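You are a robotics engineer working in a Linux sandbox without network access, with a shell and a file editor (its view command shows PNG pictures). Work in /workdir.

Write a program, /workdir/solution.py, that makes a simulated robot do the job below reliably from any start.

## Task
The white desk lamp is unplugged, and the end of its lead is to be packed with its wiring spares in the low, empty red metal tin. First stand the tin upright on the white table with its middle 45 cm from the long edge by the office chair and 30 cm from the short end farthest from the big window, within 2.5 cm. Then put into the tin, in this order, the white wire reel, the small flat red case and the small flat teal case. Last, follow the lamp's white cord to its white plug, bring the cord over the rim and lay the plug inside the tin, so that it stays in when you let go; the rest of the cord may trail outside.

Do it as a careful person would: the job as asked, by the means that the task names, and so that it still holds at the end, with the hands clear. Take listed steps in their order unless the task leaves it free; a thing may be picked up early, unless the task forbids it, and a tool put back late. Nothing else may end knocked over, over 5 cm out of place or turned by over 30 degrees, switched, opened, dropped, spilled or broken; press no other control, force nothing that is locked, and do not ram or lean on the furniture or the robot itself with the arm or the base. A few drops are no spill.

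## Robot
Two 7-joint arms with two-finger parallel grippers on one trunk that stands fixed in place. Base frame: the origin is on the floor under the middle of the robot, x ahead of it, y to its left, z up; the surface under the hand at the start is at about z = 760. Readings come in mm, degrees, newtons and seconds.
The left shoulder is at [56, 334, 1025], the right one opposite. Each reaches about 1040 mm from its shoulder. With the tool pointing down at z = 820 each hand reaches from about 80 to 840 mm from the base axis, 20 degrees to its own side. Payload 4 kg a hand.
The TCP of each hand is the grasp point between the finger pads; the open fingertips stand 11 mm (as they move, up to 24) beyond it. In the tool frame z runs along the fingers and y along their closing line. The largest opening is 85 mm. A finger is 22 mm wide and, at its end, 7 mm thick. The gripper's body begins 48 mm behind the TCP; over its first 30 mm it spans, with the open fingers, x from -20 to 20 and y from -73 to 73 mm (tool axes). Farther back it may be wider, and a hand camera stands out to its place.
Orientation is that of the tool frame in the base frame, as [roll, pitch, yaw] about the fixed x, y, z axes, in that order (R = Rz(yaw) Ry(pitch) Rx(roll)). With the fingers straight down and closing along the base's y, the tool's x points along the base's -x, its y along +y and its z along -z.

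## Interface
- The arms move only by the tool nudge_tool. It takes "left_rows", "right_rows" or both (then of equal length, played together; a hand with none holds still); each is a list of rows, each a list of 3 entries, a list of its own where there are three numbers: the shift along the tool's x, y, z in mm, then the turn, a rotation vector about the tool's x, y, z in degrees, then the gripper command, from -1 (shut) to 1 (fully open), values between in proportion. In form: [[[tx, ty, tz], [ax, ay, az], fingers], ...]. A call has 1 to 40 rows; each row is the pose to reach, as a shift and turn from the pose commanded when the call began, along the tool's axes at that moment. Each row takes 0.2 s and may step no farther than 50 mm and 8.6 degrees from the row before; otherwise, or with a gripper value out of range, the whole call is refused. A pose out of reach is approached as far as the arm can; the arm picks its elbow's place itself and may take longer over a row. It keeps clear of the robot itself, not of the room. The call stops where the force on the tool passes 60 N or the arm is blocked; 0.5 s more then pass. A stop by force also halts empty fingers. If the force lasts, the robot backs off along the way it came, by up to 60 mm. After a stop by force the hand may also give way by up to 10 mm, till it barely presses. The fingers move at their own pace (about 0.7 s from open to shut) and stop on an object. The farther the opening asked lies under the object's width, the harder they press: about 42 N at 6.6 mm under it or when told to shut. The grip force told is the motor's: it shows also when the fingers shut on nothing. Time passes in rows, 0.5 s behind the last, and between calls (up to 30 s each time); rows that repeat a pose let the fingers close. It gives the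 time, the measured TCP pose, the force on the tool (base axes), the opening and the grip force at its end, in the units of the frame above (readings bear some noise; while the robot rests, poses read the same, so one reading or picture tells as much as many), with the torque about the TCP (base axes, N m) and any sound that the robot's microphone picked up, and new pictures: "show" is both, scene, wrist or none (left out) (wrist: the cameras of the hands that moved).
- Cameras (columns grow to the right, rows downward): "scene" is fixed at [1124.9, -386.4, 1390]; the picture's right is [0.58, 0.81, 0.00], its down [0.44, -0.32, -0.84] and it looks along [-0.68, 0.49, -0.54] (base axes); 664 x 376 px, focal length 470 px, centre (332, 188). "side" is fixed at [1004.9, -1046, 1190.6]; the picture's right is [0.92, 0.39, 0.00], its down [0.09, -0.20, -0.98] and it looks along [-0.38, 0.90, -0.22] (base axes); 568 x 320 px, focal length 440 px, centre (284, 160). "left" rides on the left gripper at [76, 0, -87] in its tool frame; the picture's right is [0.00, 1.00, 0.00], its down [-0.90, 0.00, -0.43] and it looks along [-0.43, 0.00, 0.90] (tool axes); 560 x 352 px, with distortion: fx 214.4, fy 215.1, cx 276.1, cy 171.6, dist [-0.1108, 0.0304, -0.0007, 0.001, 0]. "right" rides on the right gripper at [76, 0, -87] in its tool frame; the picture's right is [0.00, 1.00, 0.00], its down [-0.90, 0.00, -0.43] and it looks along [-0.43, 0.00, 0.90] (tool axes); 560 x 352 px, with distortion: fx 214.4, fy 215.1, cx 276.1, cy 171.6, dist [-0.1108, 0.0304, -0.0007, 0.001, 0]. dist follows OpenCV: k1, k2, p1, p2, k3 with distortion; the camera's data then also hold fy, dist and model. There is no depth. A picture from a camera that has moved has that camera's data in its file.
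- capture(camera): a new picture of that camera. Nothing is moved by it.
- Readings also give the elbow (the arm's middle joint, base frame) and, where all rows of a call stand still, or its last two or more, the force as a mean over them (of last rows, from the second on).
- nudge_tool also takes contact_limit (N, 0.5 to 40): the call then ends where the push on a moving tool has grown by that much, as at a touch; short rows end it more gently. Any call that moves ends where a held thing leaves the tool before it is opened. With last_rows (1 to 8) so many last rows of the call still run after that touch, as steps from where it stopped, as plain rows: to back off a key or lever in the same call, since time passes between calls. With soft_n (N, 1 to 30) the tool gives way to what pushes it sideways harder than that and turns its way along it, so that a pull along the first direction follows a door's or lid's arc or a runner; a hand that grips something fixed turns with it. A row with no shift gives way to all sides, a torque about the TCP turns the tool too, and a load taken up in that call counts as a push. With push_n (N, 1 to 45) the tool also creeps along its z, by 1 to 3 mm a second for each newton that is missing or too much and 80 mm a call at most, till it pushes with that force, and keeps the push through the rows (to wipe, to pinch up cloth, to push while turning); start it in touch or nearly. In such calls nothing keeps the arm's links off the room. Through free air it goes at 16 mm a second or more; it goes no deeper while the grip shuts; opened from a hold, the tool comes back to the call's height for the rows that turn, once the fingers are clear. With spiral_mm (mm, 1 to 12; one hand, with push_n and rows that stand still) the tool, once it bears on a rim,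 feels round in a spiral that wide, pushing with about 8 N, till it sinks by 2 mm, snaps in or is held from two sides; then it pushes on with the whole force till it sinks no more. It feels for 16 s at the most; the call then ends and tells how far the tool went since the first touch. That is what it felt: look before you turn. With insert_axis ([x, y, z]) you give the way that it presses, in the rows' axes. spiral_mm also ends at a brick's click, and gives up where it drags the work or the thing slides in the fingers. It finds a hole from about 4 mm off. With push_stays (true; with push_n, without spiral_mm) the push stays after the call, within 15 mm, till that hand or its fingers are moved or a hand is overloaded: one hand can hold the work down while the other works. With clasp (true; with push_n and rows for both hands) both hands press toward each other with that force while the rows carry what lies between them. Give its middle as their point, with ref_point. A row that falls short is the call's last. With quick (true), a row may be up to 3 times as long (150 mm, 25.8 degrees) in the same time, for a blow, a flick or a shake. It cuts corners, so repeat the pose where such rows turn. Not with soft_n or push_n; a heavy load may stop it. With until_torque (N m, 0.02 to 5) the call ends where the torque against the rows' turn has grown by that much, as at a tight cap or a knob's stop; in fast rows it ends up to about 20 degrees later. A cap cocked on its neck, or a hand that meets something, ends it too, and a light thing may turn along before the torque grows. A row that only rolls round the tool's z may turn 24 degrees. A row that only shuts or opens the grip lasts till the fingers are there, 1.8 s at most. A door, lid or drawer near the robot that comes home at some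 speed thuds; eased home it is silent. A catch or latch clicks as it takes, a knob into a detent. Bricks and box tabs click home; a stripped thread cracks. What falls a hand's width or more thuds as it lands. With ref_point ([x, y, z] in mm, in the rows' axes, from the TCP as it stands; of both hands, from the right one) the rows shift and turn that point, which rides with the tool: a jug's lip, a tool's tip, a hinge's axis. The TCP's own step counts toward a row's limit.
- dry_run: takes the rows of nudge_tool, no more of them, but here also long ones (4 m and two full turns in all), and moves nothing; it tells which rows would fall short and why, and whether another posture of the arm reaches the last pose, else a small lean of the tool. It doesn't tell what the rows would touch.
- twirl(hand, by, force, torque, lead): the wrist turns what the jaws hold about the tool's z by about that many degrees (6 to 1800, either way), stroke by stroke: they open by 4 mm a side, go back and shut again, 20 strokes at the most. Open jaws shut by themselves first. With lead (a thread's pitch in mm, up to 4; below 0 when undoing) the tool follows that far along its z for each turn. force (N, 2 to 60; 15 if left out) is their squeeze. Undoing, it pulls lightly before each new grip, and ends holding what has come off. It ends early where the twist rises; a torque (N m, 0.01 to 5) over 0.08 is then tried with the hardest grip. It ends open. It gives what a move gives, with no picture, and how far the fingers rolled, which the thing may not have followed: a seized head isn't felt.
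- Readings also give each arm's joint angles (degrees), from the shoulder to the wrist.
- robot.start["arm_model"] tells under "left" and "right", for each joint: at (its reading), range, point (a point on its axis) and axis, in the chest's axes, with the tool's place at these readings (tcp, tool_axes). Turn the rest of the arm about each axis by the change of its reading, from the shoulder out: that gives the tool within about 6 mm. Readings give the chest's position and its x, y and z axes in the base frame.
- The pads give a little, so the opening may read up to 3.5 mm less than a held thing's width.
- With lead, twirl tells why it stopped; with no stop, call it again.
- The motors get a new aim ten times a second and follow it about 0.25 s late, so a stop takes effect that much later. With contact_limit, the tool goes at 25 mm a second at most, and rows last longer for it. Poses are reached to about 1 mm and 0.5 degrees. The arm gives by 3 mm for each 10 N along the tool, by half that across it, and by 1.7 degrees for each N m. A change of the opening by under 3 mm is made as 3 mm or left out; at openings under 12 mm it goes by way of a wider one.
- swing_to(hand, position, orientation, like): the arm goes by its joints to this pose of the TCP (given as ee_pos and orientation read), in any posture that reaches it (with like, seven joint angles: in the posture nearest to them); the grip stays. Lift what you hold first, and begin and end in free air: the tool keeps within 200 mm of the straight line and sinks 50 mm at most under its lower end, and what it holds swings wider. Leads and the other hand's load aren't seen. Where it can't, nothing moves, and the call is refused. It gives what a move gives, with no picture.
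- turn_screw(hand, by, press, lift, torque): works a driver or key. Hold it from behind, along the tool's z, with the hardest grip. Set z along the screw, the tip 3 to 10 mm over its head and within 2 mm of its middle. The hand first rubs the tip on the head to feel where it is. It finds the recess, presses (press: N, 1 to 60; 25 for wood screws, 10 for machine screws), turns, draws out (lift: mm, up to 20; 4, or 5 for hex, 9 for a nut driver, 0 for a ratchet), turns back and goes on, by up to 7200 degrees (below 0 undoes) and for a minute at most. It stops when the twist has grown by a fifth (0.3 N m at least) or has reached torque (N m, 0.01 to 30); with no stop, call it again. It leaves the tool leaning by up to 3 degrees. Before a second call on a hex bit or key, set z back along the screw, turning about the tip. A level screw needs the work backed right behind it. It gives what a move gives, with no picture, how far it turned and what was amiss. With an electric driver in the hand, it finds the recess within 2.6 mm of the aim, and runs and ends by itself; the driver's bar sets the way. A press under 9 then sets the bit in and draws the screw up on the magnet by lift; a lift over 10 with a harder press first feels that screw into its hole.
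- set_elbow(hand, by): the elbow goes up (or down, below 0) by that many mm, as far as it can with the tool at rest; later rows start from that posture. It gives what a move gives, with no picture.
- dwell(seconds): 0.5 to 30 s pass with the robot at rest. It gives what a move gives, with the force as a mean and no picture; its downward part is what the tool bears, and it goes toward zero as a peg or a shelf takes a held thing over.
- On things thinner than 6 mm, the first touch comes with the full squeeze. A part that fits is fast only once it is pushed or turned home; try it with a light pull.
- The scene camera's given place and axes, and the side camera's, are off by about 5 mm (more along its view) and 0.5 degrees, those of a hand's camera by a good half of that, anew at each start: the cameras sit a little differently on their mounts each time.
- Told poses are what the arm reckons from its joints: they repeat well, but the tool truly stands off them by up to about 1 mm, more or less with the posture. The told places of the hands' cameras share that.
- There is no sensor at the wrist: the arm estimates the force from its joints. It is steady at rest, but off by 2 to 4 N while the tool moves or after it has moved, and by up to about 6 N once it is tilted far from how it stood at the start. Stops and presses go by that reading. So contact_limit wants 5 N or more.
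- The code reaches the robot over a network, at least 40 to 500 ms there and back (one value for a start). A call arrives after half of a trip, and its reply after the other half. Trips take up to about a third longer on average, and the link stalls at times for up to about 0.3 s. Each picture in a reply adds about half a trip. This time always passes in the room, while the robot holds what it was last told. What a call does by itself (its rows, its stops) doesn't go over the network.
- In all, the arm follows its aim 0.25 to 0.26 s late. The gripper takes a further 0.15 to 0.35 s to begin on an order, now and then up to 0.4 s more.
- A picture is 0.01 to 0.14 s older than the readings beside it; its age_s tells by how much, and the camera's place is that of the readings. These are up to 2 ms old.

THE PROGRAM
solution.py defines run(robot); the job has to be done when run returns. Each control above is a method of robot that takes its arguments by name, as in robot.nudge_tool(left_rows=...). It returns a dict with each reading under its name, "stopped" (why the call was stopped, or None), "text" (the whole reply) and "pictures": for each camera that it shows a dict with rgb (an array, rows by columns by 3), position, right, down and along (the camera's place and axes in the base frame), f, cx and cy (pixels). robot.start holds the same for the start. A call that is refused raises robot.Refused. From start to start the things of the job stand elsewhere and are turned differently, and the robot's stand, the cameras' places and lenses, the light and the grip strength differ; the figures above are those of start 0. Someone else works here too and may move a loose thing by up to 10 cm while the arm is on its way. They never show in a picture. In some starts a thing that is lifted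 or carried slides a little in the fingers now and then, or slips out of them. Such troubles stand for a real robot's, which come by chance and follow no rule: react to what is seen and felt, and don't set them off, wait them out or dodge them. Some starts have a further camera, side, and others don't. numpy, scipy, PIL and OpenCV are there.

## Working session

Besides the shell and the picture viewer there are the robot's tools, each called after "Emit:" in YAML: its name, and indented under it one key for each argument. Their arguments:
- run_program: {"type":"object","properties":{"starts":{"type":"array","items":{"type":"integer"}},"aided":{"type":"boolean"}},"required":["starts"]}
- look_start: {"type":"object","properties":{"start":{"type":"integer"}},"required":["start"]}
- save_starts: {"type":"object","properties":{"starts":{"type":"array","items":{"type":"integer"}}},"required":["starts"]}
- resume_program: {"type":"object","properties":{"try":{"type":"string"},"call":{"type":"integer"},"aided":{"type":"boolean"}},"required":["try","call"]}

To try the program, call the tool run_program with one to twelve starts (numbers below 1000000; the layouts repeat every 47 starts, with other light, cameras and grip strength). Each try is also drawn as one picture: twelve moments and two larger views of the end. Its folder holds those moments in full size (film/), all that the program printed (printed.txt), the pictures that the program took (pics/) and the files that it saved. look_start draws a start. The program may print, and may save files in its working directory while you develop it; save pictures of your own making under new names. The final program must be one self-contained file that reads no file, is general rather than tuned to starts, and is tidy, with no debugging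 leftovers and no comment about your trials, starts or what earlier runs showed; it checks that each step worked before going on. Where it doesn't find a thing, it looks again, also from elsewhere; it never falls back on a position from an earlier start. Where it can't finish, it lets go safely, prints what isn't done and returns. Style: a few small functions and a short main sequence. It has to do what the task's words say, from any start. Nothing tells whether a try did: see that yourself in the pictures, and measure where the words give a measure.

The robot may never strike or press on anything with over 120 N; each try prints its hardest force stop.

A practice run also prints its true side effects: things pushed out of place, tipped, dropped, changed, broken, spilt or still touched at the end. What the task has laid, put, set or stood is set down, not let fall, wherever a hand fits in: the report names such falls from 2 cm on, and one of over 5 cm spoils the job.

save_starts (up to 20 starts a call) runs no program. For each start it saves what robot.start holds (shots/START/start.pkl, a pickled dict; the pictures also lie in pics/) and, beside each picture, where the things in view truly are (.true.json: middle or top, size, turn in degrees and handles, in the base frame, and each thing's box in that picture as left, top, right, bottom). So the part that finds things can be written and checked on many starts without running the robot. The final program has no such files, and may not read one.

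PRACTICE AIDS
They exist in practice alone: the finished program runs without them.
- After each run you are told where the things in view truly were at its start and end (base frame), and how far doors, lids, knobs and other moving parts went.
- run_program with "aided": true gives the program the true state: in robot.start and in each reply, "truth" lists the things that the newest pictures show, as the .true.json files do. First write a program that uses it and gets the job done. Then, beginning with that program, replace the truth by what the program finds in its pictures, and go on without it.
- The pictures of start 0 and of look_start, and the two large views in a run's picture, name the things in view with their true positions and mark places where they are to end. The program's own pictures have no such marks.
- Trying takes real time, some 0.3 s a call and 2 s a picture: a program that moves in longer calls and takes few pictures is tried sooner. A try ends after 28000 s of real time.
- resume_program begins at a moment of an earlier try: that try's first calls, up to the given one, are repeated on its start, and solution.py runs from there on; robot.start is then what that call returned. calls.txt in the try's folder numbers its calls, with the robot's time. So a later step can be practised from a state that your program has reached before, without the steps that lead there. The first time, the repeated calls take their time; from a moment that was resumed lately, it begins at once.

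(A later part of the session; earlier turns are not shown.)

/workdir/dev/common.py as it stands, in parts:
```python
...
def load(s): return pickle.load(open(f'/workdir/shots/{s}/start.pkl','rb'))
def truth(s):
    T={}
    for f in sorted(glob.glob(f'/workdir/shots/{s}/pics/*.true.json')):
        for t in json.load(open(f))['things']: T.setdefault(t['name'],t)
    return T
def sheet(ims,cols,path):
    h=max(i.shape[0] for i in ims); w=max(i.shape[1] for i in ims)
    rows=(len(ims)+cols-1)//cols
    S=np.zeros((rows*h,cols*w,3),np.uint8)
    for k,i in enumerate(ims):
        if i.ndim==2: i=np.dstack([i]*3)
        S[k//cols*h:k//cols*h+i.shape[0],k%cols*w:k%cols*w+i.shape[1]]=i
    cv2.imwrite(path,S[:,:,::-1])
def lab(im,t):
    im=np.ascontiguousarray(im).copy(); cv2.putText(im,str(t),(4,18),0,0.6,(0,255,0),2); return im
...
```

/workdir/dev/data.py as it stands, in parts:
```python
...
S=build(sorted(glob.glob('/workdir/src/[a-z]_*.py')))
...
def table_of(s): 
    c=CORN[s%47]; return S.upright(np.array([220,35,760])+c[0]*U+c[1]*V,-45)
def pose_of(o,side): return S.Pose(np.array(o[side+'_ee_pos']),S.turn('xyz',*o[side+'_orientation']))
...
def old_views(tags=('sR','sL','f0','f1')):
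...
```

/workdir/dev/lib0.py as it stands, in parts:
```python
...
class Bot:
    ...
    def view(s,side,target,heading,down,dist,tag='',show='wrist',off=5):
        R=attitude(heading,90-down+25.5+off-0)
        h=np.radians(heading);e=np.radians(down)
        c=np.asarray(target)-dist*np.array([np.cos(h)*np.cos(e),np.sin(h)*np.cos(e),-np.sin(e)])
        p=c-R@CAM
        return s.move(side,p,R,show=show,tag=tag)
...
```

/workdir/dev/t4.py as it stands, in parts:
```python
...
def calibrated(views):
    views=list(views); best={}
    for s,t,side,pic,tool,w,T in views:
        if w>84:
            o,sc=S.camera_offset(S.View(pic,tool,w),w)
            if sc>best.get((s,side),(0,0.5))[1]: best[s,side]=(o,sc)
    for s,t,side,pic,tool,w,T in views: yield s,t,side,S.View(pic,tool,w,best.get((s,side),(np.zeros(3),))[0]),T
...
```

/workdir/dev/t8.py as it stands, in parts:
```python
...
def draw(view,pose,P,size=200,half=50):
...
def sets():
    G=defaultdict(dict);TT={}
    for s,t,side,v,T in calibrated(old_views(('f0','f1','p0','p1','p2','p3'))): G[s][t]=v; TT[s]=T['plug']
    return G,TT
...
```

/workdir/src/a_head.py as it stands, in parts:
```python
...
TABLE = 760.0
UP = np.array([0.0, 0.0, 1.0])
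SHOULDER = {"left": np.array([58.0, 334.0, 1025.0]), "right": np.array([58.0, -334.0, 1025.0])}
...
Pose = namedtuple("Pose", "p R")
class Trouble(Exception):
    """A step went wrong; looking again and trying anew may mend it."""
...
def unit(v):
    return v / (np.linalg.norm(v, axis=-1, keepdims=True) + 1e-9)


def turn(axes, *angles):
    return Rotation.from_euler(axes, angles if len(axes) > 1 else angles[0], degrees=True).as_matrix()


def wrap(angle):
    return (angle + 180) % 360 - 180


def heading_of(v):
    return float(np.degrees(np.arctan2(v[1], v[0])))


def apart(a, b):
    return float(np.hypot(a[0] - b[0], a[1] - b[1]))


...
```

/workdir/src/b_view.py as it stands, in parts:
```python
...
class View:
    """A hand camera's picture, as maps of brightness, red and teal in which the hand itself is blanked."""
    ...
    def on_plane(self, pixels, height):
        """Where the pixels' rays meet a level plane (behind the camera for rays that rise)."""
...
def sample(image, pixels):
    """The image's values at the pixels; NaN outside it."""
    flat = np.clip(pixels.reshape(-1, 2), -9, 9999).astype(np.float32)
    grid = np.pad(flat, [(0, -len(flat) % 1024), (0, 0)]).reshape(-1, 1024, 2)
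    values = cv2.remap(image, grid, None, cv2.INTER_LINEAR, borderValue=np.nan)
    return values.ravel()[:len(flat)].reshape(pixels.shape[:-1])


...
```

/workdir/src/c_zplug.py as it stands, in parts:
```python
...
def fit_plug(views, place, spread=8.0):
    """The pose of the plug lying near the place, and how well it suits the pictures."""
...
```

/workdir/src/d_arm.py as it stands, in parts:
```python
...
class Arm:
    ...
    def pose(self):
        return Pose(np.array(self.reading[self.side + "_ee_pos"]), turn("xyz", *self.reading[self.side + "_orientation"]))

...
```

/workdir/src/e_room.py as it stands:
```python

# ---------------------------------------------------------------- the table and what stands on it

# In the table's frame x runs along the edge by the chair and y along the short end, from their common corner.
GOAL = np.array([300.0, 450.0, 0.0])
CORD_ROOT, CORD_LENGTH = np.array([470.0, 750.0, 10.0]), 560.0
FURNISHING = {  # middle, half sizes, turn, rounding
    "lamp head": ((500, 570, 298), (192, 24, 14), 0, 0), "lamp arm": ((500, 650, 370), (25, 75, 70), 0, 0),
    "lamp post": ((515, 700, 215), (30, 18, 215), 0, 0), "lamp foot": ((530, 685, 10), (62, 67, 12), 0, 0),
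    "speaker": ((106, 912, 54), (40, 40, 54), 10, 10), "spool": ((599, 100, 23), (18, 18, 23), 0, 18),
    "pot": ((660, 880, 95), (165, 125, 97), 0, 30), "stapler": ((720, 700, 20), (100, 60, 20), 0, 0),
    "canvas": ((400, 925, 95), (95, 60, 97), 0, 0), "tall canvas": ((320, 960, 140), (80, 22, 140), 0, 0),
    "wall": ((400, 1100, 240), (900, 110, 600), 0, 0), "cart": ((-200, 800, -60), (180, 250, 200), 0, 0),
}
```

```bash
cd /workdir && cat dev/common.py dev/lib0.py dev/t4.py dev/t8.py dev/t11.py dev/t12.py; cat shots/0/*left.true.json | head -60; ls shots/0 runs/004_start2
```

```text
import numpy as np, cv2, json, pickle, glob, os
def load(s): return pickle.load(open(f'/workdir/shots/{s}/start.pkl','rb'))
def truth(s):
    T={}
    for f in sorted(glob.glob(f'/workdir/shots/{s}/pics/*.true.json')):
        for t in json.load(open(f))['things']: T.setdefault(t['name'],t)
    return T
def sheet(ims,cols,path):
    h=max(i.shape[0] for i in ims); w=max(i.shape[1] for i in ims)
    rows=(len(ims)+cols-1)//cols
    S=np.zeros((rows*h,cols*w,3),np.uint8)
    for k,i in enumerate(ims):
        if i.ndim==2: i=np.dstack([i]*3)
        S[k//cols*h:k//cols*h+i.shape[0],k%cols*w:k%cols*w+i.shape[1]]=i
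    cv2.imwrite(path,S[:,:,::-1])
def lab(im,t):
    im=np.ascontiguousarray(im).copy(); cv2.putText(im,str(t),(4,18),0,0.6,(0,255,0),2); return im
def project(c,P):
    P=np.asarray(P,float); d=P-np.asarray(c['position'])
    z=d@np.asarray(c['along']); x=(d@np.asarray(c['right']))/z; y=(d@np.asarray(c['down']))/z
    if c.get('dist') is not None:
        k1,k2,p1,p2,k3=c['dist']; r=x*x+y*y; g=1+k1*r+k2*r*r+k3*r**3
        x,y=x*g+2*p1*x*y+p2*(r+2*x*x), y*g+p1*(r+2*y*y)+2*p2*x*y
    return np.stack([c['cx']+c['f']*x,c['cy']+c.get('fy',c['f'])*y],-1)
def ray(c,px):
    px=np.asarray(px,float)
    x0=(px[...,0]-c['cx'])/c['f']; y0=(px[...,1]-c['cy'])/c.get('fy',c['f']); x,y=x0,y0
    if c.get('dist') is not None:
        k1,k2,p1,p2,k3=c['dist']
        for _ in range(20):
            r=x*x+y*y; g=1+k1*r+k2*r*r+k3*r**3
            x,y=(x0-2*p1*x*y-p2*(r+2*x*x))/g,(y0-p1*(r+2*y*y)-2*p2*x*y)/g
    return x[...,None]*np.asarray(c['right'])+y[...,None]*np.asarray(c['down'])+np.asarray(c['along'])
def onz(c,px,z):
    d=ray(c,px); p=np.asarray(c['position']); return p+d*((z-p[2])/d[...,2])[...,None]
U=np.array([1,-1,0])/2**.5; V=np.array([1,1,0])/2**.5; Z=np.array([0,0,1.])
def rect(c,corner,z=760,u=(-100,1000),v=(-100,1100),s=2):
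    uu,vv=np.meshgrid(np.arange(u[0],u[1],s),np.arange(v[1],v[0],-s))
    P=np.array([corner[0],corner[1],z])+uu[...,None]*U+vv[...,None]*V
    m=project(c,P).astype(np.float32)
    m[((P-c['position'])@c['along'])<=0]=-10
    return cv2.remap(c['rgb'],m[...,0],m[...,1],cv2.INTER_LINEAR)
def tri(obs):
    A=np.zeros((3,3));b=np.zeros(3)
    for c,px,off in obs:
        d=ray(c,px);d/=np.linalg.norm(d);M=np.eye(3)-np.outer(d,d);A+=M;b+=M@(np.asarray(c['position'])-off)
    return np.linalg.solve(A,b)
def corner_of(s):
    T=truth(s)
    if 'art table top' in T: return np.array(T['art table top']['top'])-919*U-300*V
    return None
def T2B(corner,p):
    p=np.asarray(p,float); return np.array([corner[0],corner[1],0])+p[...,0:1]*U+p[...,1:2]*V+p[...,2:3]*Z
def drawbox(im,c,corner,b,col=(0,255,0),k=1):
    P=np.array([[b[0][i],b[1][j],b[2][l]] for i in (0,1) for j in (0,1) for l in (0,1)],float)
    q=project(c,T2B(corner,P))*k
    for i in range(8):
        for j in range(i):
            if bin(i^j).count('1')==1: cv2.line(im,tuple(int(x) for x in q[i]),tuple(int(x) for x in q[j]),col,1,cv2.LINE_AA)
def crop(c,P,half=40,size=400):
    q=project(c,P); k=size/(2*half)
    M=np.array([[k,0,size/2-k*q[0]],[0,k,size/2-k*q[1]]])
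    return cv2.warpAffine(c['rgb'],M,(size,size),flags=cv2.INTER_CUBIC),M
import numpy as np, cv2, pickle
from scipy.spatial.transform import Rotation as Rot, Slerp
U=np.array([1,-1,0])/2**.5; V=np.array([1,1,0])/2**.5; Z=np.array([0,0,1.])
SH={'left':np.array([60,333,1025.]),'right':np.array([60,-333,1025.])}
CAM=np.array([76,0,-87.])
def attitude(heading,tilt,roll=0):
    return Rot.from_euler('ZYZ',[heading,180-tilt,180+roll],degrees=True).as_matrix()
def bearing(side,p):
    d=np.asarray(p)[:2]-SH[side][:2]; return np.degrees(np.arctan2(d[1],d[0]))
def stretch(side,p,R): return np.linalg.norm(p-309.5*R[:,2]-SH[side])
class Bot:
    def __init__(s,robot):
        s.r=robot; s.last=robot.start; s.grip={'left':1.,'right':1.}; s.T={}; s.log=[]; s.up(robot.start,'start')
    def up(s,o,tag=''):
        if 'left_ee_pos' in o: s.last=o
        for t in (o.get('truth') or []) if not isinstance(o.get('truth'),dict) else o['truth'].get('things',[]): s.T[t['name']]=t
        if o.get('pictures'): s.log.append((tag,o))
        return o
    def save(s): pickle.dump(s.log,open('log.pkl','wb'))
    def pose(s,side): return np.array(s.last[side+'_ee_pos']),Rot.from_euler('xyz',s.last[side+'_orientation'],degrees=True).as_matrix()
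    def move(s,side,p,R=None,width=None,step=35,show='none',tag='',**kw):
        p0,R0=s.pose(side); R=R0 if R is None else R; p=np.asarray(p,float)
        if width is not None: s.grip[side]=float(np.clip(width/42.5-1,-1,1))
        rv=Rot.from_matrix(R0.T@R).as_rotvec(degrees=True); d=R0.T@(p-p0)
        n=int(max(np.linalg.norm(d)/step,np.linalg.norm(rv)/8,0)+1)
        rows=[[(d*k/n).tolist(),(rv*k/n).tolist(),s.grip[side]] for k in range(1,n+1)]
        o=s.up(s.r.nudge_tool(**{side+'_rows':rows},show=show,**kw),tag)
        q,Q=s.pose(side)
        print(tag,'t',o['time_s'],'err',np.round(q-p,1),round(np.degrees(Rot.from_matrix(Q.T@R).magnitude()),1),'str',round(stretch(side,p,R)),'F',o[side+'_ft_force'],'w',o[side+'_grip_width'],o[side+'_grasp_force'],o[side+'_joint angles'],o['stopped'])
        return o
    def swing(s,side,p,R):
        az=bearing(side,p)*(1 if side=='right' else -1)
        o=s.up(s.r.swing_to(hand=side,position=list(map(float,p)),orientation=Rot.from_matrix(R).as_euler('xyz',degrees=True).tolist(),like=[az,10,0,90,0,60,0]))
        print(o['text']); return o
    def view(s,side,target,heading,down,dist,tag='',show='wrist',off=5):
        R=attitude(heading,90-down+25.5+off-0)
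        h=np.radians(heading);e=np.radians(down)
        c=np.asarray(target)-dist*np.array([np.cos(h)*np.cos(e),np.sin(h)*np.cos(e),-np.sin(e)])
        p=c-R@CAM
        return s.move(side,p,R,show=show,tag=tag)
def tip(w): return np.sqrt(57.5**2-(w/2-5.7)**2)-33.1
def hand_balls(w):
    t,y=tip(w),w/2
    side=[(y+3.5,t-3.5,3.5),(y+3.5,t-12,3.5),(y+4,t-21,4),(y+5,t-30,5),(y+9,t-39,6),(y+17,t-45,7),(y+25,t-51,7),((y+25+60)/2,(t-51-75)/2,8),(60,-78,10)]
    B=[(x*(11-r) if r<6 else x*8,s*a,b,r) for a,b,r in side for s in(-1,1) for x in(-1,1)]
    B+=[(0,s*20,-70,21) for s in(-1,1)]+[(0,0,z,r) for z,r in[(-105,40),(-140,44),(-180,47),(-225,47),(-270,47),(-310,52)]]
    B+=[(82,0,-100,28),(-48,0,-125,28),(55,20,-180,35),(55,-20,-180,35)]
    return np.array(B,float)
def box(c,half,yaw=0,round_=0): return (np.array(c,float),np.array(half,float),Rot.from_euler('z',yaw,degrees=True).as_matrix(),round_)
def sdf(P,b):
    c,h,R,r=b; q=np.abs((P-c)@R)-h
    qq=q[...,:2]+r; d=np.linalg.norm(np.maximum(qq,0),axis=-1)+np.minimum(qq.max(-1),0)-r
    return np.hypot(np.maximum(d,0),np.maximum(q[...,2],0))+np.minimum(np.maximum(d,q[...,2]),0)
def clearance(p,R,w,obs):
    B=hand_balls(w);P=p+B[:,:3]@R.T
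    return min((sdf(P,b)-B[:,3]).min() for b in obs)
def furniture(corner):
    L=[((500,570,1058),(192,24,14),0,0),((500,650,1130),(25,75,70),0,0),((515,700,975),(30,18,215),0,0),((530,685,770),(62,67,12),0,0),
       ((104,914,812),(40,40,54),10,10),((395,885,855),(90,20,97),0,0),((320,960,900),(80,22,140),0,0),((400,1100,1000),(900,110,600),0,0),((-200,800,700),(180,250,200),0,0)]
    return [box(corner+c[0]*U+c[1]*V+c[2]*Z,h,y-45,r) for c,h,y,r in L]
def viewpose(target,heading,down,dist,off=0):
    R=attitude(heading,90-down+25.5-off)
    h=np.radians(heading);e=np.radians(down)
    c=np.asarray(target)-dist*np.array([np.cos(h)*np.cos(e),np.sin(h)*np.cos(e),-np.sin(e)])
    return c-R@CAM,R
CORN={0:(0,0),1:(50,-50),2:(50,-50),3:(50,0),4:(0,0),5:(100,0),6:(100,-50),7:(50,-50),8:(100,0),9:(50,0),10:(50,0),11:(0,0),12:(100,-50),13:(50,0),14:(50,-50),15:(100,-50),16:(0,0),17:(50,50),18:(50,0),19:(50,50)}
from data import *
from collections import defaultdict
np.set_printoptions(precision=1,suppress=True,linewidth=200)
def calibrated(views):
    views=list(views); best={}
    for s,t,side,pic,tool,w,T in views:
        if w>84:
            o,sc=S.camera_offset(S.View(pic,tool,w),w)
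            if sc>best.get((s,side),(0,0.5))[1]: best[s,side]=(o,sc)
    for s,t,side,pic,tool,w,T in views: yield s,t,side,S.View(pic,tool,w,best.get((s,side),(np.zeros(3),))[0]),T
if __name__=='__main__':
  R=defaultdict(list); t0=time.time()
  import itertools
  for s,t,side,v,T in calibrated(itertools.chain(old_views(('sR','sL','f0')),new_views('004*'))):
    tab=table_of(s)
    for name,k in S.KINDS.items():
        img=v.maps[k.tone]
        if name!='tin' and 'tin' in T: img=v.without(k.tone,np.array(T['tin']['centre'])+np.r_[S.circle(55,30,16),S.circle(46,-30,16)][:,:3])
        P=S.spots(v,img,k.spot,2*k.half[2],tab,(760,620),8 if name=='reel' else 3)
        if not len(P): pose,sc=None,0
        else: pose,sc=S.fit(v,img,name,P)
        tr=T.get(name); vis=False; e=None
        if tr:
            c=np.array(tr['centre']); px=v.project(c+[0,0,k.half[2]])
            ring=v.project(c+S.circle(min(k.half[:2]),k.half[2],12)[:,:3]); vis=np.isfinite(S.sample(v.maps['grey'],ring)).mean()
            if abs(c[2]-760-k.half[2])>1.5: vis=-1
            if pose is not None: e=np.r_[(pose.p-c)[:2],S.wrap(S.heading_of(pose.R[:,0])-tr['yaw']-90) if 'case' in name else 0]
        R[name].append((s,t if isinstance(t,str) else t[0],side,vis,sc,e,np.linalg.norm(v.eye-c) if tr else 0))
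  print(time.time()-t0)
  for name,rows in R.items():
    good=[r for r in rows if r[5] is not None and np.hypot(*r[5][:2])<20 and r[3]>=0]
    print('==',name,len(good),'scores',np.percentile([r[4] for r in good if r[3]>.9],[0,5,25,50]).round(2)*10)
    for lo,hi in[(0,260),(260,2000)]:
        E=np.array([r[5] for r in good if lo<r[6]<hi and r[2]=='left' and r[3]>.6]); print(' dist',lo,len(E),'median',np.median(E,0),'abs p50/p90/max',np.percentile(np.abs(E),[50,90,100],axis=0).T.ravel())
    print(' missed',[(r[0],r[1],round(r[3],1),round(r[4],2)) for r in rows if r[3]>.75 and not any(r is g for g in good)])
    print(' false',sorted([(round(r[4],2),r[0],r[1],round(float(r[3]),1)) for r in rows if r[3]>=0 and not any(r is g for g in good)],key=lambda x:-x[0])[:12])
    print(' bad',[(r[0],r[1],r[5].round().tolist(),round(r[4],2),round(r[6])) for r in good if r[3]>.6 and (np.hypot(*r[5][:2])>7 or abs(r[5][2])>15)])
from data import *
from t4 import calibrated
from collections import defaultdict
from common import crop
np.set_printoptions(precision=1,suppress=True,linewidth=200)
def draw(view,pose,P,size=200,half=50):
    q=view.project(P); k=size/(2*half/view.millimetres(P)); M=np.array([[k,0,size/2-k*q[0]],[0,k,size/2-k*q[1]]])
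    im=cv2.warpAffine(view.picture['rgb'],M,(size,size),flags=cv2.INTER_CUBIC)
    g=im.astype(float); lo,hi=np.percentile(g,[3,99.7]); lo=max(lo,hi-150); im=np.clip((g-lo)/(hi-lo)*255,0,255).astype(np.uint8)
    if pose is None: return im
    f=lambda X:tuple((M@np.r_[view.project(X),1]).astype(int).tolist()); C,R=pose
    mid,al,n,w=S.box_outline(C[None],R[None],view.eye,S.PLUG_HALF,S.PLUG_BEVEL)
    for m,a in zip(mid[0],al[0]): cv2.line(im,f(m-a),f(m+a),(0,255,0),1,cv2.LINE_AA)
    cv2.line(im,f(C+R[:,0]*20+2.5*R[:,2]),f(C+R[:,0]*33+2.5*R[:,2]),(255,0,0),2)
    for y in(-9.5,9.5): cv2.line(im,f(C+R@[0,y,-12]),f(C+R@[0,y,-31]),(0,0,255),1)
    return im
def err(pose,T):
    C,R=pose; ty=S.heading_of(R[:,1])  # truth x axis
    return np.r_[C-9.5*R[:,2]-T['centre'],S.wrap(ty-T['yaw']),np.degrees(np.arccos(R[2,2])),T['tilt']]
def sets():
    G=defaultdict(dict);TT={}
    for s,t,side,v,T in calibrated(old_views(('f0','f1','p0','p1','p2','p3'))): G[s][t]=v; TT[s]=T['plug']
    return G,TT
if __name__=='__main__':
    G,TT=sets(); ims=[]; rng=np.random.default_rng(0)
    for s in sorted(G):
        views=[G[s][t] for t in('p0','p2','p3')]; P=np.array(TT[s]['centre'])+[0,0,7]
        t0=time.time(); pose,sc,(C,R,scs)=S.fit_plug(views,P+rng.normal(size=3)*4)
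        other=max([x for x,r in zip(scs,R) if r[:,0]@R[0][:,0]<.8]+[0])
        print(s,err(pose,TT[s]),'pitch',round(np.degrees(np.arcsin(pose.R[2,0]))),'roll',round(np.degrees(np.arcsin(pose.R[2,1]))),'foot',S.plug_foot(C[:1],R[:1]),round(sc,2),round(sc-other,2),round(time.time()-t0,1))
        ims+=[lab(draw(v,pose,P),s) for v in views]
    sheet(ims,9,'../tmp/a.png')
from t8 import *
G=defaultdict(dict);TT={}
for s,t,side,v,T in calibrated(old_views(('f0','f1'))): G[s][t]=v; TT[s]=T
for s in sorted(G):
    tab=table_of(s); T=TT[s]
    blocks=[S.Block(S.compose(tab,S.upright(c,y)),np.array(h),r) for c,h,y,r in S.FURNISHING.values()]+[S.Block(S.upright(T[n]['centre'],0),np.array(S.KINDS[n].half),S.KINDS[n].rounding) for n in S.KINDS if n in T]
    P=np.array([[u,v,0] for u in range(10,640,6) for v in range(200,930,6)],float); P=P[np.linalg.norm(P-S.CORD_ROOT,axis=1)<S.CORD_LENGTH]; P=tab.p+P@tab.R.T
    P=P[np.min([S.distance_to(b,P+[0,0,12]) for b in blocks],0)>12]
    t0=time.time(); F=S.spot_plug(list(G[s].values()),P)
    print(s,[(round(S.apart(p.p,T['plug']['centre'])),round(float(sc),2),((p.p-tab.p)@tab.R)[:2].round().astype(int).tolist()) for p,sc in F],err(F[0][0],T['plug'])[3:],round(time.time()-t0,1))
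from t8 import *
from common import drawbox
ims=[]
for s,t,side,v,T in calibrated(old_views(('f0','f1'))):
    if s not in(0,6): continue
    tab=table_of(s); im=cv2.resize(v.picture['rgb'],None,fx=1.8,fy=1.8)
    for n,(c,h,y,r) in S.FURNISHING.items():
        if n in('wall','cart','lamp head','lamp arm'): continue
        b=S.compose(tab,S.upright(c,y)); P=np.array(list(S.product((-1,1),repeat=3)))*h; q=v.project(b.p+P@b.R.T)*1.8
        for i in range(8):
            for j in range(i):
                if bin(i^j).count('1')==1: cv2.line(im,tuple(q[i].astype(int).tolist()),tuple(q[j].astype(int).tolist()),(0,255,0),1,cv2.LINE_AA)
    ims.append(im)
sheet(ims,2,'../tmp/a.png')
runs/004_start2:
calls.txt
film
film.png
log.pkl
notes.txt
pics
printed.txt
solution.py

shots/0:
pics
start.pklcat: 'shots/0/*left.true.json': No such file or directory
```

View /workdir/start0/pics/000_scene.png

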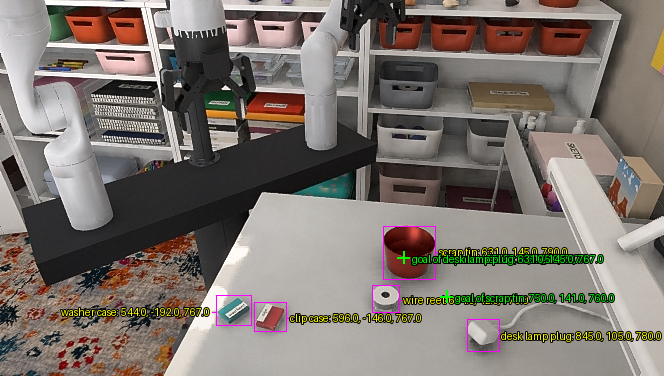

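View /workdir/start0/pics/000_side.png

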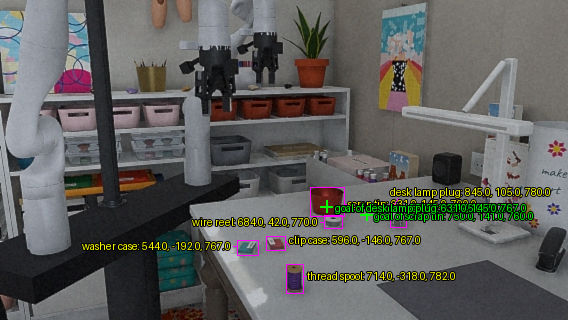

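```bash
cd /workdir/dev && sed -i 's/q=v.project(b.p+P@b.R.T)\*1.8/q=np.clip(v.project(b.p+P@b.R.T)*1.8,-3000,3000)/' t12.py && python t12.py && echo ok; cat ../shots/0/pics/*left.true.json | python -c "
import json,sys
for t in json.load(sys.stdin)['things']: print(t)"; python - <<'E'
from data import *
A={}
for s in range(20):
    tab=table_of(s)
    for n,t in truth(s).items():
        c=t.get('centre') or t.get('top')
        A.setdefault(n,[]).append(np.r_[(np.array(c)-tab.p)@tab.R,t.get('size',[0,0,0])[:3] if len(t.get('size',[]))==3 else [0,0,0],t.get('yaw',0)])
for n,a in A.items():
    a=np.array(a); print(n,len(a),a.min(0).round(),a.max(0).round())
E
```

```text
ok
{'name': 'scrap tin', 'centre': [631.0, 145.0, 790.0], 'size': [100.0, 98.0, 60.0], 'yaw': 52.0, 'tilt': 0, 'foot_top_z': [760.0, 820.0], 'box': [217, 190, 259, 235]}
{'name': 'art table top', 'top': [1082.0, -403.0, 760.0], 'size': [1760.0, 540.0], 'yaw': -45.0}
{'name': 'wire reel', 'centre': [684.0, 42.0, 770.0], 'size': [48.0, 48.0, 20.0], 'yaw': -140.0, 'tilt': 0, 'foot_top_z': [760.0, 780.0], 'box': [203, 213, 214, 232]}
{'name': 'clip case', 'centre': [596.0, -146.0, 767.0], 'size': [50.0, 38.0, 14.0], 'yaw': -53.0, 'tilt': 0, 'foot_top_z': [760.0, 774.0], 'box': [119, 182, 141, 203]}
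{'name': 'washer case', 'centre': [544.0, -192.0, 767.0], 'size': [50.0, 38.0, 14.0], 'yaw': 102.0, 'tilt': 0, 'foot_top_z': [760.0, 774.0], 'box': [95, 165, 120, 183]}
{'name': 'desk lamp plug', 'centre': [845.0, 105.0, 780.0], 'size': [36.0, 40.0, 43.0], 'yaw': 176.0, 'tilt': 21, 'foot_top_z': [753.0, 807.0], 'box': [226, 259, 245, 278]}
{'name': 'thread spool', 'centre': [714.0, -318.0, 782.0], 'size': [32.0, 30.0, 45.0], 'yaw': -45.0, 'tilt': 0, 'foot_top_z': [760.0, 805.0], 'box': [72, 220, 95, 240]}
scrap tin 20 [  35.   85.   30.  100.   98.   60. -155.] [386. 518.  30. 100.  98.  60. 176.]
art table top 14 [919. 300.   0.   0.   0.   0. -45.] [919. 301.   0.   0.   0.   0. -45.]
wire reel 20 [ 103.   34.   10.   48.   48.   20. -166.] [514. 333.  10.  48.  48.  20. 176.]
clip case 20 [  30.   41.    7.   50.   38.   14. -145.] [394. 317.   7.  50.  38.  14. 169.]
washer case 20 [ 248.   33.    7.   50.   38.   14. -140.] [651. 292.   7.  50.  38.  14. 122.]
desk lamp plug 20 [  75.  348.   16.   36.   40.   43. -155.] [403. 892.  21.  36.  40.  43. 176.]
thread spool 6 [599. 100.  22.  32.  30.  45. -45.] [599. 100.  22.  32.  30.  45. -45.]
```

View /workdir/tmp/a.png

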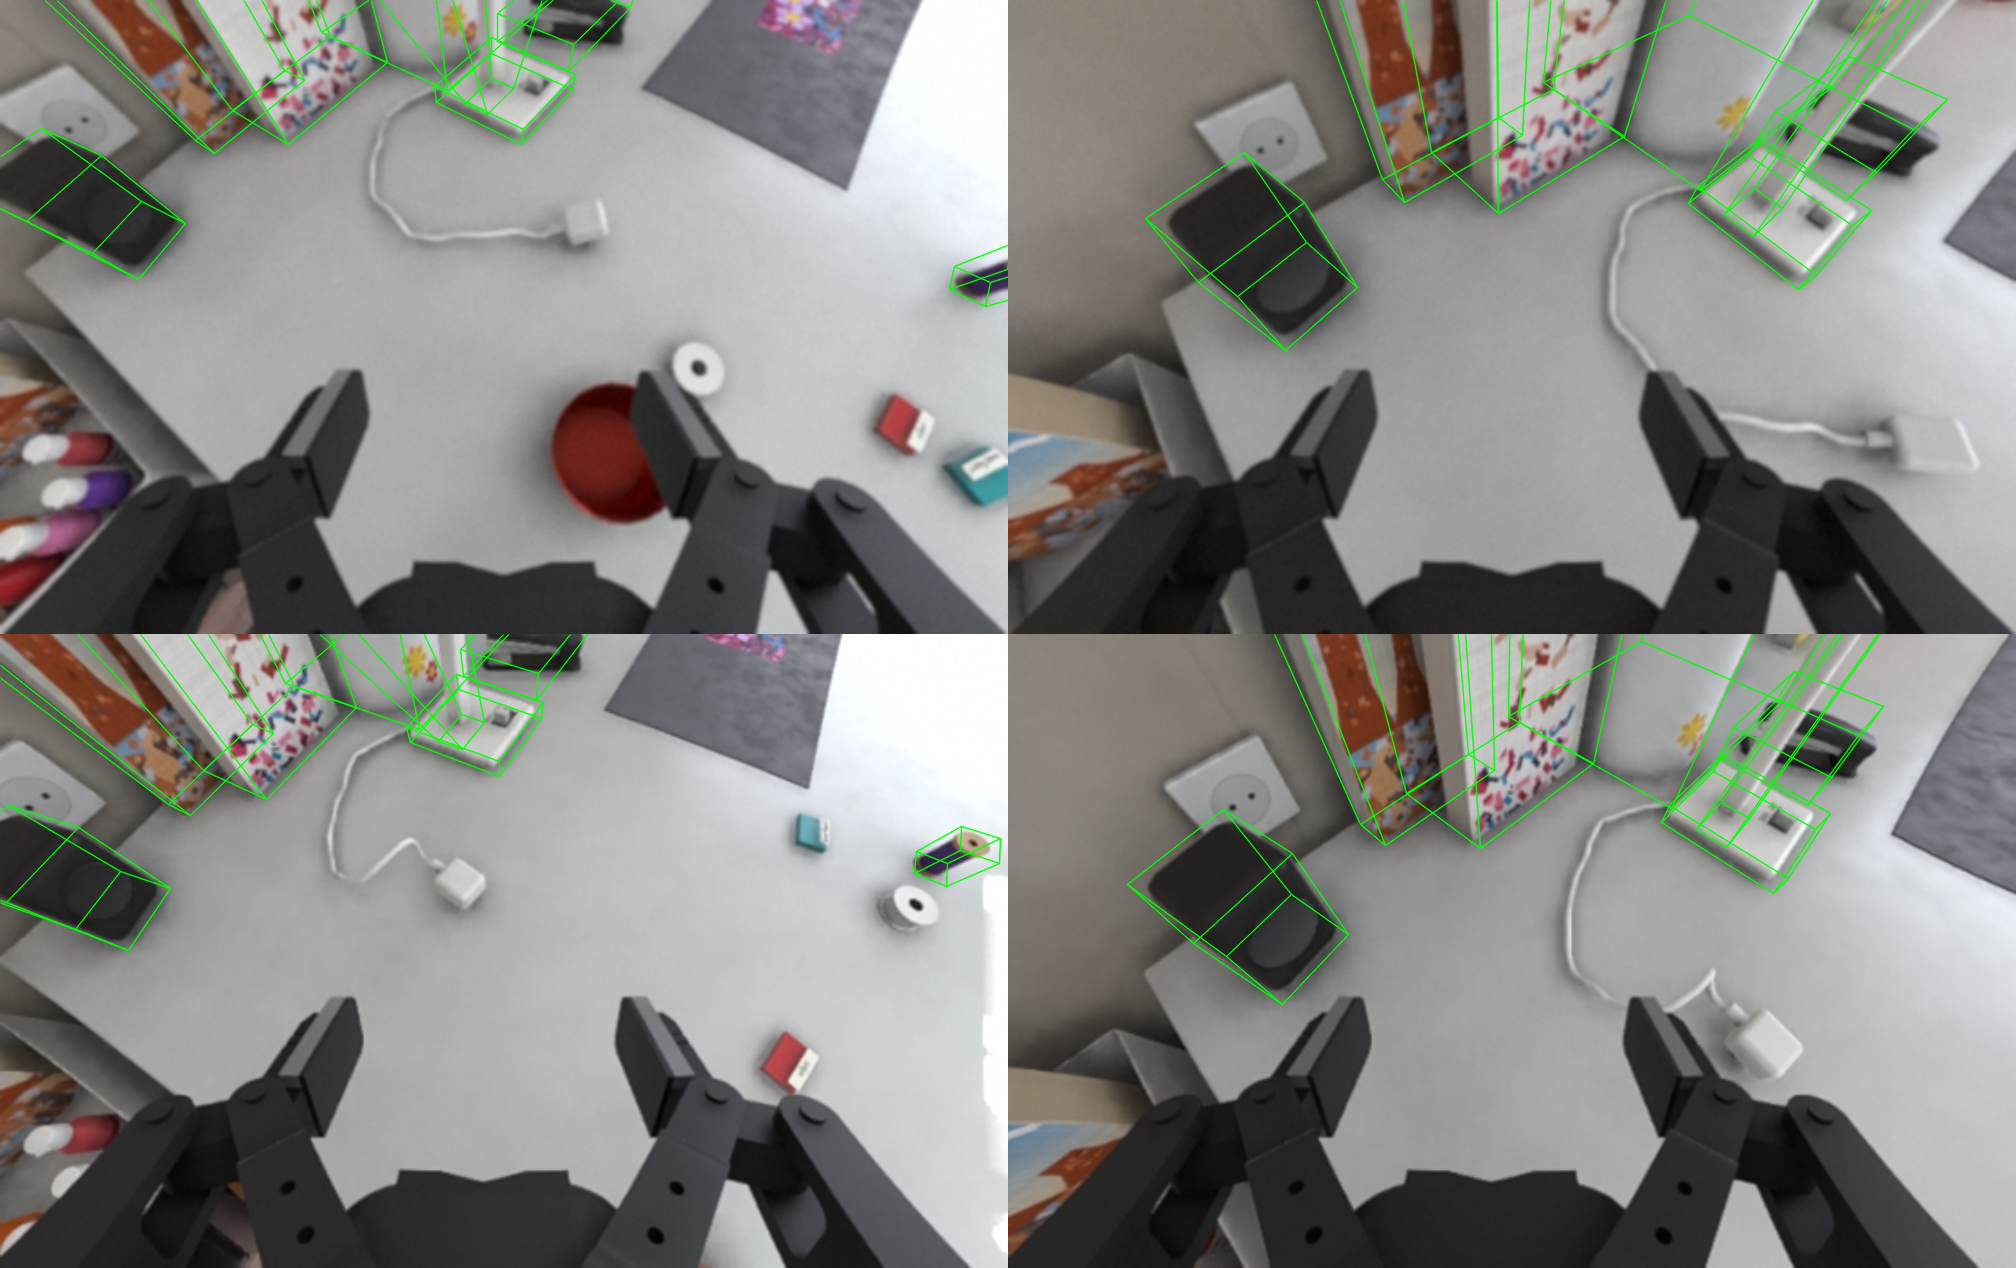

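```bash
cd /workdir/dev && cat > t13.py <<'E'
from t8 import *
G,TT=sets(); ims=[]
for s in range(20):
    tab=table_of(s); T=truth(s)['desk lamp plug']; sh=(S.SHOULDER['left']-tab.p)@tab.R
    c=(np.array(T['centre'])-tab.p)@tab.R
    x=''
    if s in G:
        views=[G[s][t] for t in('p0','p2','p3')]; pose,sc,_=S.fit_plug(views,np.array(T['centre'])+[0,0,7])
        R=tab.R.T@pose.R; x=('boot',round(S.heading_of(R[:,0])),'pitch',round(np.degrees(np.arcsin(R[2,0]))),'roll',round(np.degrees(np.arcsin(R[2,1]))),'body',((pose.p-tab.p)@tab.R).round())
        if c[1]>780: ims.append(lab(draw(G[s]['p0'],pose,pose.p,330,130),s))
    print(s,c.round(),'yaw',round(S.wrap(T['yaw']+45)),'tilt',T['tilt'],'dist',round(S.apart(c,sh)),'bear',round(S.heading_of(c-sh)),x)
sheet(ims,4,'../tmp/a.png')
E
python t13.py
```

```text
0 [392. 491.  20.] yaw -139 tilt 21 dist 820 bear 29 ('boot', 131, 'pitch', -18, 'roll', 0, 'body', array([391., 494.,  30.]))
1 [276. 865.  20.] yaw -110 tilt 44 dist 970 bear 48 ('boot', 152, 'pitch', -22, 'roll', 0, 'body', array([271., 864.,  28.]))
2 [183. 878.  21.] yaw 95 tilt 2 dist 920 bear 53 ('boot', 1, 'pitch', 7, 'roll', 1, 'body', array([185., 879.,  33.]))
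3 [186. 892.  18.] yaw -35 tilt 43 dist 974 bear 55 ('boot', -129, 'pitch', 42, 'roll', 5, 'body', array([191., 901.,  22.]))
4 [182. 878.  21.] yaw 98 tilt 2 dist 932 bear 57 ('boot', 5, 'pitch', 7, 'roll', 0, 'body', array([184., 880.,  30.]))
5 [ 75. 578.  21.] yaw 151 tilt 7 dist 694 bear 44 
6 [297. 569.  21.] yaw 169 tilt 1 dist 838 bear 30 ('boot', 80, 'pitch', 7, 'roll', 0, 'body', array([298., 569.,  29.]))
7 [197. 800.  21.] yaw -90 tilt 10 dist 869 bear 49 ('boot', 179, 'pitch', -7, 'roll', -2, 'body', array([197., 799.,  32.]))
8 [181. 879.  21.] yaw 67 tilt 7 dist 990 bear 52 
9 [185. 881.  21.] yaw 147 tilt 8 dist 964 bear 54 ('boot', 55, 'pitch', 5, 'roll', 0, 'body', array([186., 883.,  30.]))
10 [403. 554.  19.] yaw 77 tilt 30 dist 903 bear 30 ('boot', -15, 'pitch', -30, 'roll', 0, 'body', array([408., 553.,  29.]))
11 [223. 559.  21.] yaw 117 tilt 17 dist 718 bear 40 
12 [182. 877.  21.] yaw -53 tilt 1 dist 950 bear 50 ('boot', -136, 'pitch', 3, 'roll', -2, 'body', array([182., 874.,  34.]))
13 [181. 878.  21.] yaw -66 tilt 1 dist 959 bear 54 ('boot', -155, 'pitch', 0, 'roll', 0, 'body', array([182., 877.,  31.]))
14 [188. 889.  16.] yaw -22 tilt 44 dist 933 bear 53 ('boot', -114, 'pitch', 41, 'roll', 3, 'body', array([193., 897.,  24.]))
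15 [233. 558.  20.] yaw 8 tilt 22 dist 777 bear 32 
16 [136. 534.  21.] yaw 97 tilt 8 dist 636 bear 43 
17 [135. 512.  20.] yaw -162 tilt 26 dist 691 bear 42 
18 [183. 878.  21.] yaw 110 tilt 3 dist 961 bear 54 
19 [283. 348.  21.] yaw 168 tilt 4 dist 725 bear 25 
```

View /workdir/tmp/a.png

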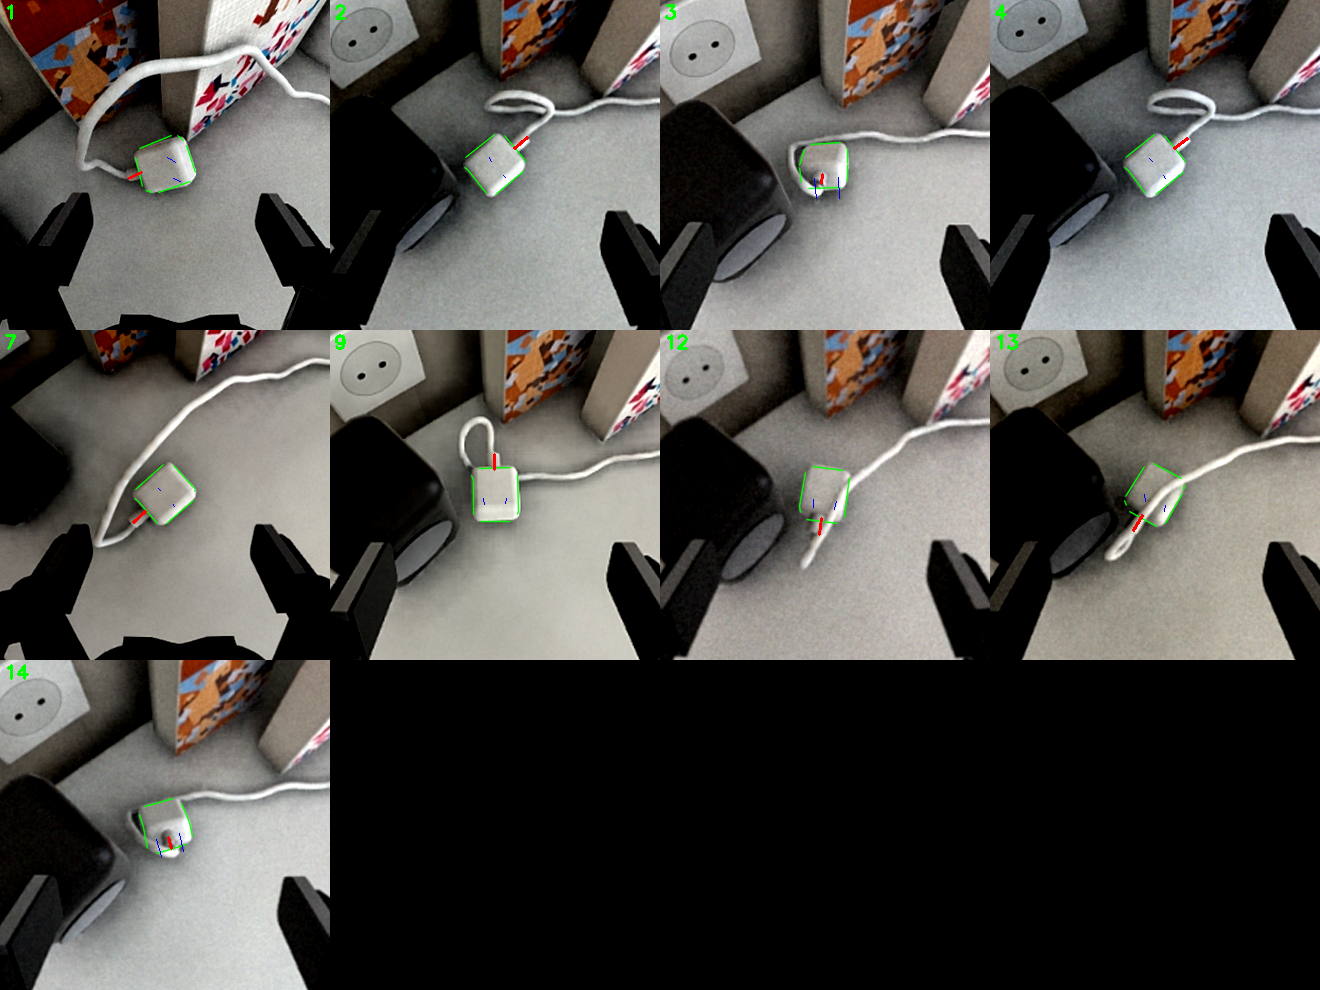

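```bash
cd /workdir && cat dev/ex2.py && cat >> src/e_room.py <<'E'


def table_edges(view):
    """Points in the table's plane where a plain, pale surface ends, with the directions into that surface."""
    rgb = cv2.GaussianBlur(view.picture["rgb"], (0, 0), 1).astype(np.float32)
    low, high = rgb.min(2), rgb.max(2)
    slope = np.stack([cv2.Sobel(low, cv2.CV_32F, 1, 0), cv2.Sobel(low, cv2.CV_32F, 0, 1)], -1)
    free = ~ndimage.binary_dilation(view.hidden, iterations=12)
    plain = free & (high - low < 0.22 * high) & (low > 0.55 * np.percentile(low[free], 90)) & (np.linalg.norm(slope, axis=-1) < 32)
    rows, columns = np.nonzero(free & (cv2.Canny(np.int16(slope[..., 0]), np.int16(slope[..., 1]), 40, 80, L2gradient=True) > 0))
    pixels, inward = np.c_[columns, rows], unit(slope[rows, columns])
    points, further, inside = (view.on_plane(pixels + step, TABLE) for step in (0, inward[:, ::-1] * [-1, 1], inward))
    normals = unit(np.cross(further - points, UP))
    normals *= np.sign(((inside - points) * normals).sum(1, keepdims=True))
    good = np.all([sample(np.float32(plain), pixels + step * inward) > 0.5 for step in (6, 10, 14)], axis=0)
    good &= ((points - view.eye) @ view.axes[2] > 0) & (np.linalg.norm(points - view.eye, axis=1) < 1000)
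    return np.c_[points, normals][good]


def find_table(views):
    """The table's frame, from the two edges that meet at the corner before the robot."""
    edges = np.concatenate([table_edges(view) for view in views])

    def strongest_line(inward):
        offsets = edges[edges[:, 3:] @ inward > 0.95, :3] @ inward
        votes = ndimage.gaussian_filter1d(np.histogram(offsets, 800, (-200, 600))[0].astype(float), 3)
        return votes.max(), votes.argmax() - 199.5

    frames = [turn("z", yaw) for yaw in np.arange(-75, -15, 0.2)]
    lines = np.array([[strongest_line(R[:, axis]) for axis in (0, 1)] for R in frames])
    best = lines[:, :, 0].prod(1).argmax()
    if lines[best, :, 0].min() < 2:
        raise Trouble("the table's corner is not to be seen")
    return Pose(frames[best] @ [*lines[best, :, 1], TABLE], frames[best])
E
cd dev && cat > t14.py <<'E'
from t8 import *
G=defaultdict(dict)
for s,t,side,v,T in calibrated(old_views(('sR','sL','f0','f1'))): G[s][t]=v
def e(tab,s):
    t=table_of(s); f=lambda x:((tab.p+tab.R@x-t.p)@t.R-x)[:2]
    return np.r_[S.heading_of(tab.R[:,0])+45,f(S.GOAL),f(np.array([150,880,0.]))]
for s in range(20):
    o=load(s); V0=[S.View(o['pictures'][k],pose_of(o,k),85) for k in('left','right')]
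    t0=time.time(); a=e(S.find_table(V0),s); dt=time.time()-t0
    print(s,a,*([e(S.find_table(V0+list(G[s].values())),s),e(S.find_table(list(G[s].values())),s),e(S.find_table([G[s][k] for k in('sL','f0','f1')]),s)] if s in G else []))
print(dt)
E
python t14.py
```

```text
def run(robot):
    b=Bot(robot); P=robot.start['pictures']
    r=find_table([P['left'],P['right']]); corner=np.r_[r[2],0]+4*U
    T=lambda u,v,z=760: corner+u*U+v*V+z*Z
    obs=furniture(corner)
    plug=np.array(b.T['desk lamp plug']['centre'])+[3,-3,5]
    tin=np.array(b.T['scrap tin']['centre'])
    obs+=[box(tin,(50,50,30),0,50),box(T(400,400,700),(900,900,60))]
    b.swing('right',[400,-400,1100],attitude(0,20))
    p,R=viewpose(T(450,130),0,72,450); b.move('right',p,R,show='wrist',tag='sR')
    b.move('right',[400,-400,1100],attitude(0,20))
    p,R=viewpose(T(200,230),-20,72,450); b.swing('left',[450,250,1100],attitude(-10,30)); b.move('left',p,R,show='wrist',tag='sL')
    for k,(t,dn,d) in enumerate([(T(270,520),68,380),(T(240,780),62,330)]):
        p,R=viewpose(t,bearing('left',t),dn,d); print('clear',clearance(p,R,85,obs)); b.move('left',p,R,show='wrist',tag='f%d'%k)
    h=bearing('left',plug)
    for k,(dh,dn) in enumerate([(0,78),(-30,50),(0,40),(30,50)]):
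        best=None
        for ddh in (0,-10,10,-20,20):
          for ddn in (0,-8,8,-16,-24):
            for d in (190,220,250):
                p,R=viewpose(plug,h+dh+ddh,dn+ddn,d)
                p0,R0=b.pose('left'); S=Slerp([0,1],Rot.from_matrix([R0,R]))
                if stretch('left',p,R)>715: continue
                c=min(clearance(p0+(p-p0)*f,S(f).as_matrix(),85,obs) for f in (.25,.5,.75,1))
                if c<22: continue
                cost=abs(ddh)+abs(ddn)*1.2+(d-190)/4
                if best is None or cost<best[0]: best=(cost,p,R,(dh+ddh,dn+ddn,d,c))
        if best: print(best[3]); b.move('left',best[1],best[2],show='wrist',tag='p%d'%k)
    b.save()
0 [-0.2 -4.1 -1.3 -2.6 -0.8] [ 0.  -3.3  5.2 -3.3  5.2] [ 0.  -2.3  7.2 -2.3  7.2] [-0.2 -3.1  3.7 -1.6  4.2]
1 [-0.2 -9.3 -2.5 -7.8 -1.9] [ 0.2 -2.4  6.9 -3.9  6.3] [ 0.  -3.3  8.2 -3.3  8.2] [ 0.  -3.3  5.2 -3.3  5.2]
2 [-0.4  2.7 -2.2  5.7 -1.1] [ 0.2  0.7  0.9 -0.8  0.3] [ 0.2  0.7  2.9 -0.8  2.3] [ 0.  -0.3  1.2 -0.3  1.2]
3 [-0.2 -3.1 -0.5 -1.6  0. ] [ 0.2 -2.5  2.9 -4.   2.3] [ 0.  -2.3  5.2 -2.3  5.2] [-0.2 -3.1  4.5 -1.6  5. ]
4 [ 0.  -5.3  0.2 -5.3  0.2] [ 0.  -4.3  1.2 -4.3  1.2] [ 0.  -4.3  3.2 -4.3  3.2] [ 0.  -4.3  3.2 -4.3  3.2]
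5 [-0.2 -1.1 -1.7  0.4 -1.1]
6 [  0.4  -9.4  -0.2 -12.4  -1.2] [ 0.  -7.3  2.2 -7.3  2.2] [ 0.  -6.3  2.2 -6.3  2.2] [ 0.2 -5.4  9.  -6.9  8.5]
7 [0.2 3.7 2.9 2.2 2.4] [ 0.4  1.6  3.6 -1.4  2.5] [ 0.2 -1.4  4.9 -2.9  4.3] [ 0.  -2.3  4.2 -2.3  4.2]
8 [ 0.  -5.3 -3.8 -5.3 -3.8]
9 [-0.2  0.9  4.5  2.4  5. ] [ 0.2 -2.5  4.9 -4.   4.3] [ 0.  -3.3  6.2 -3.3  6.2] [ 0.  -3.3  4.2 -3.3  4.2]
10 [-0.2 -5.1 -1.5 -3.6 -0.9] [-0.2 -4.1  0.5 -2.6  1. ] [-0.2 -3.1  2.5 -1.6  3. ] [ 0.  -2.3  4.2 -2.3  4.2]
11 [ 0.  -4.3 -3.8 -4.3 -3.8]
12 [ 0.2 -6.3  2.  -7.8  1.5] [-0.2 -4.3  1.4 -2.8  1.9] [-0.2 -3.3  1.3 -1.8  1.9] [ 0.  -2.3  3.2 -2.3  3.2]
13 [  1.4 -10.5  -1.1 -21.   -4.9] [ 0.  -2.3  4.2 -2.3  4.2] [ 0.2 -1.5  2.9 -3.   2.3] [ 0.  -2.3  1.2 -2.3  1.2]
14 [-0.2  6.7 -1.5  8.2 -1. ] [ 0.4  1.6 -0.4 -1.3 -1.5] [ 0.  -0.3  2.2 -0.3  2.2] [ 0.  -0.3  3.2 -0.3  3.2]
15 [-0.2 -4.3 -1.6 -2.8 -1.1]
16 [ 0.2 -5.5 -3.3 -7.  -3.9]
17 [ 0.  -4.3  1.2 -4.3  1.2]
18 [ 0.2 -3.5  5.9 -5.   5.3]
19 [ 0.2 -5.7 -0.1 -7.2 -0.7]
0.11500382423400879
```

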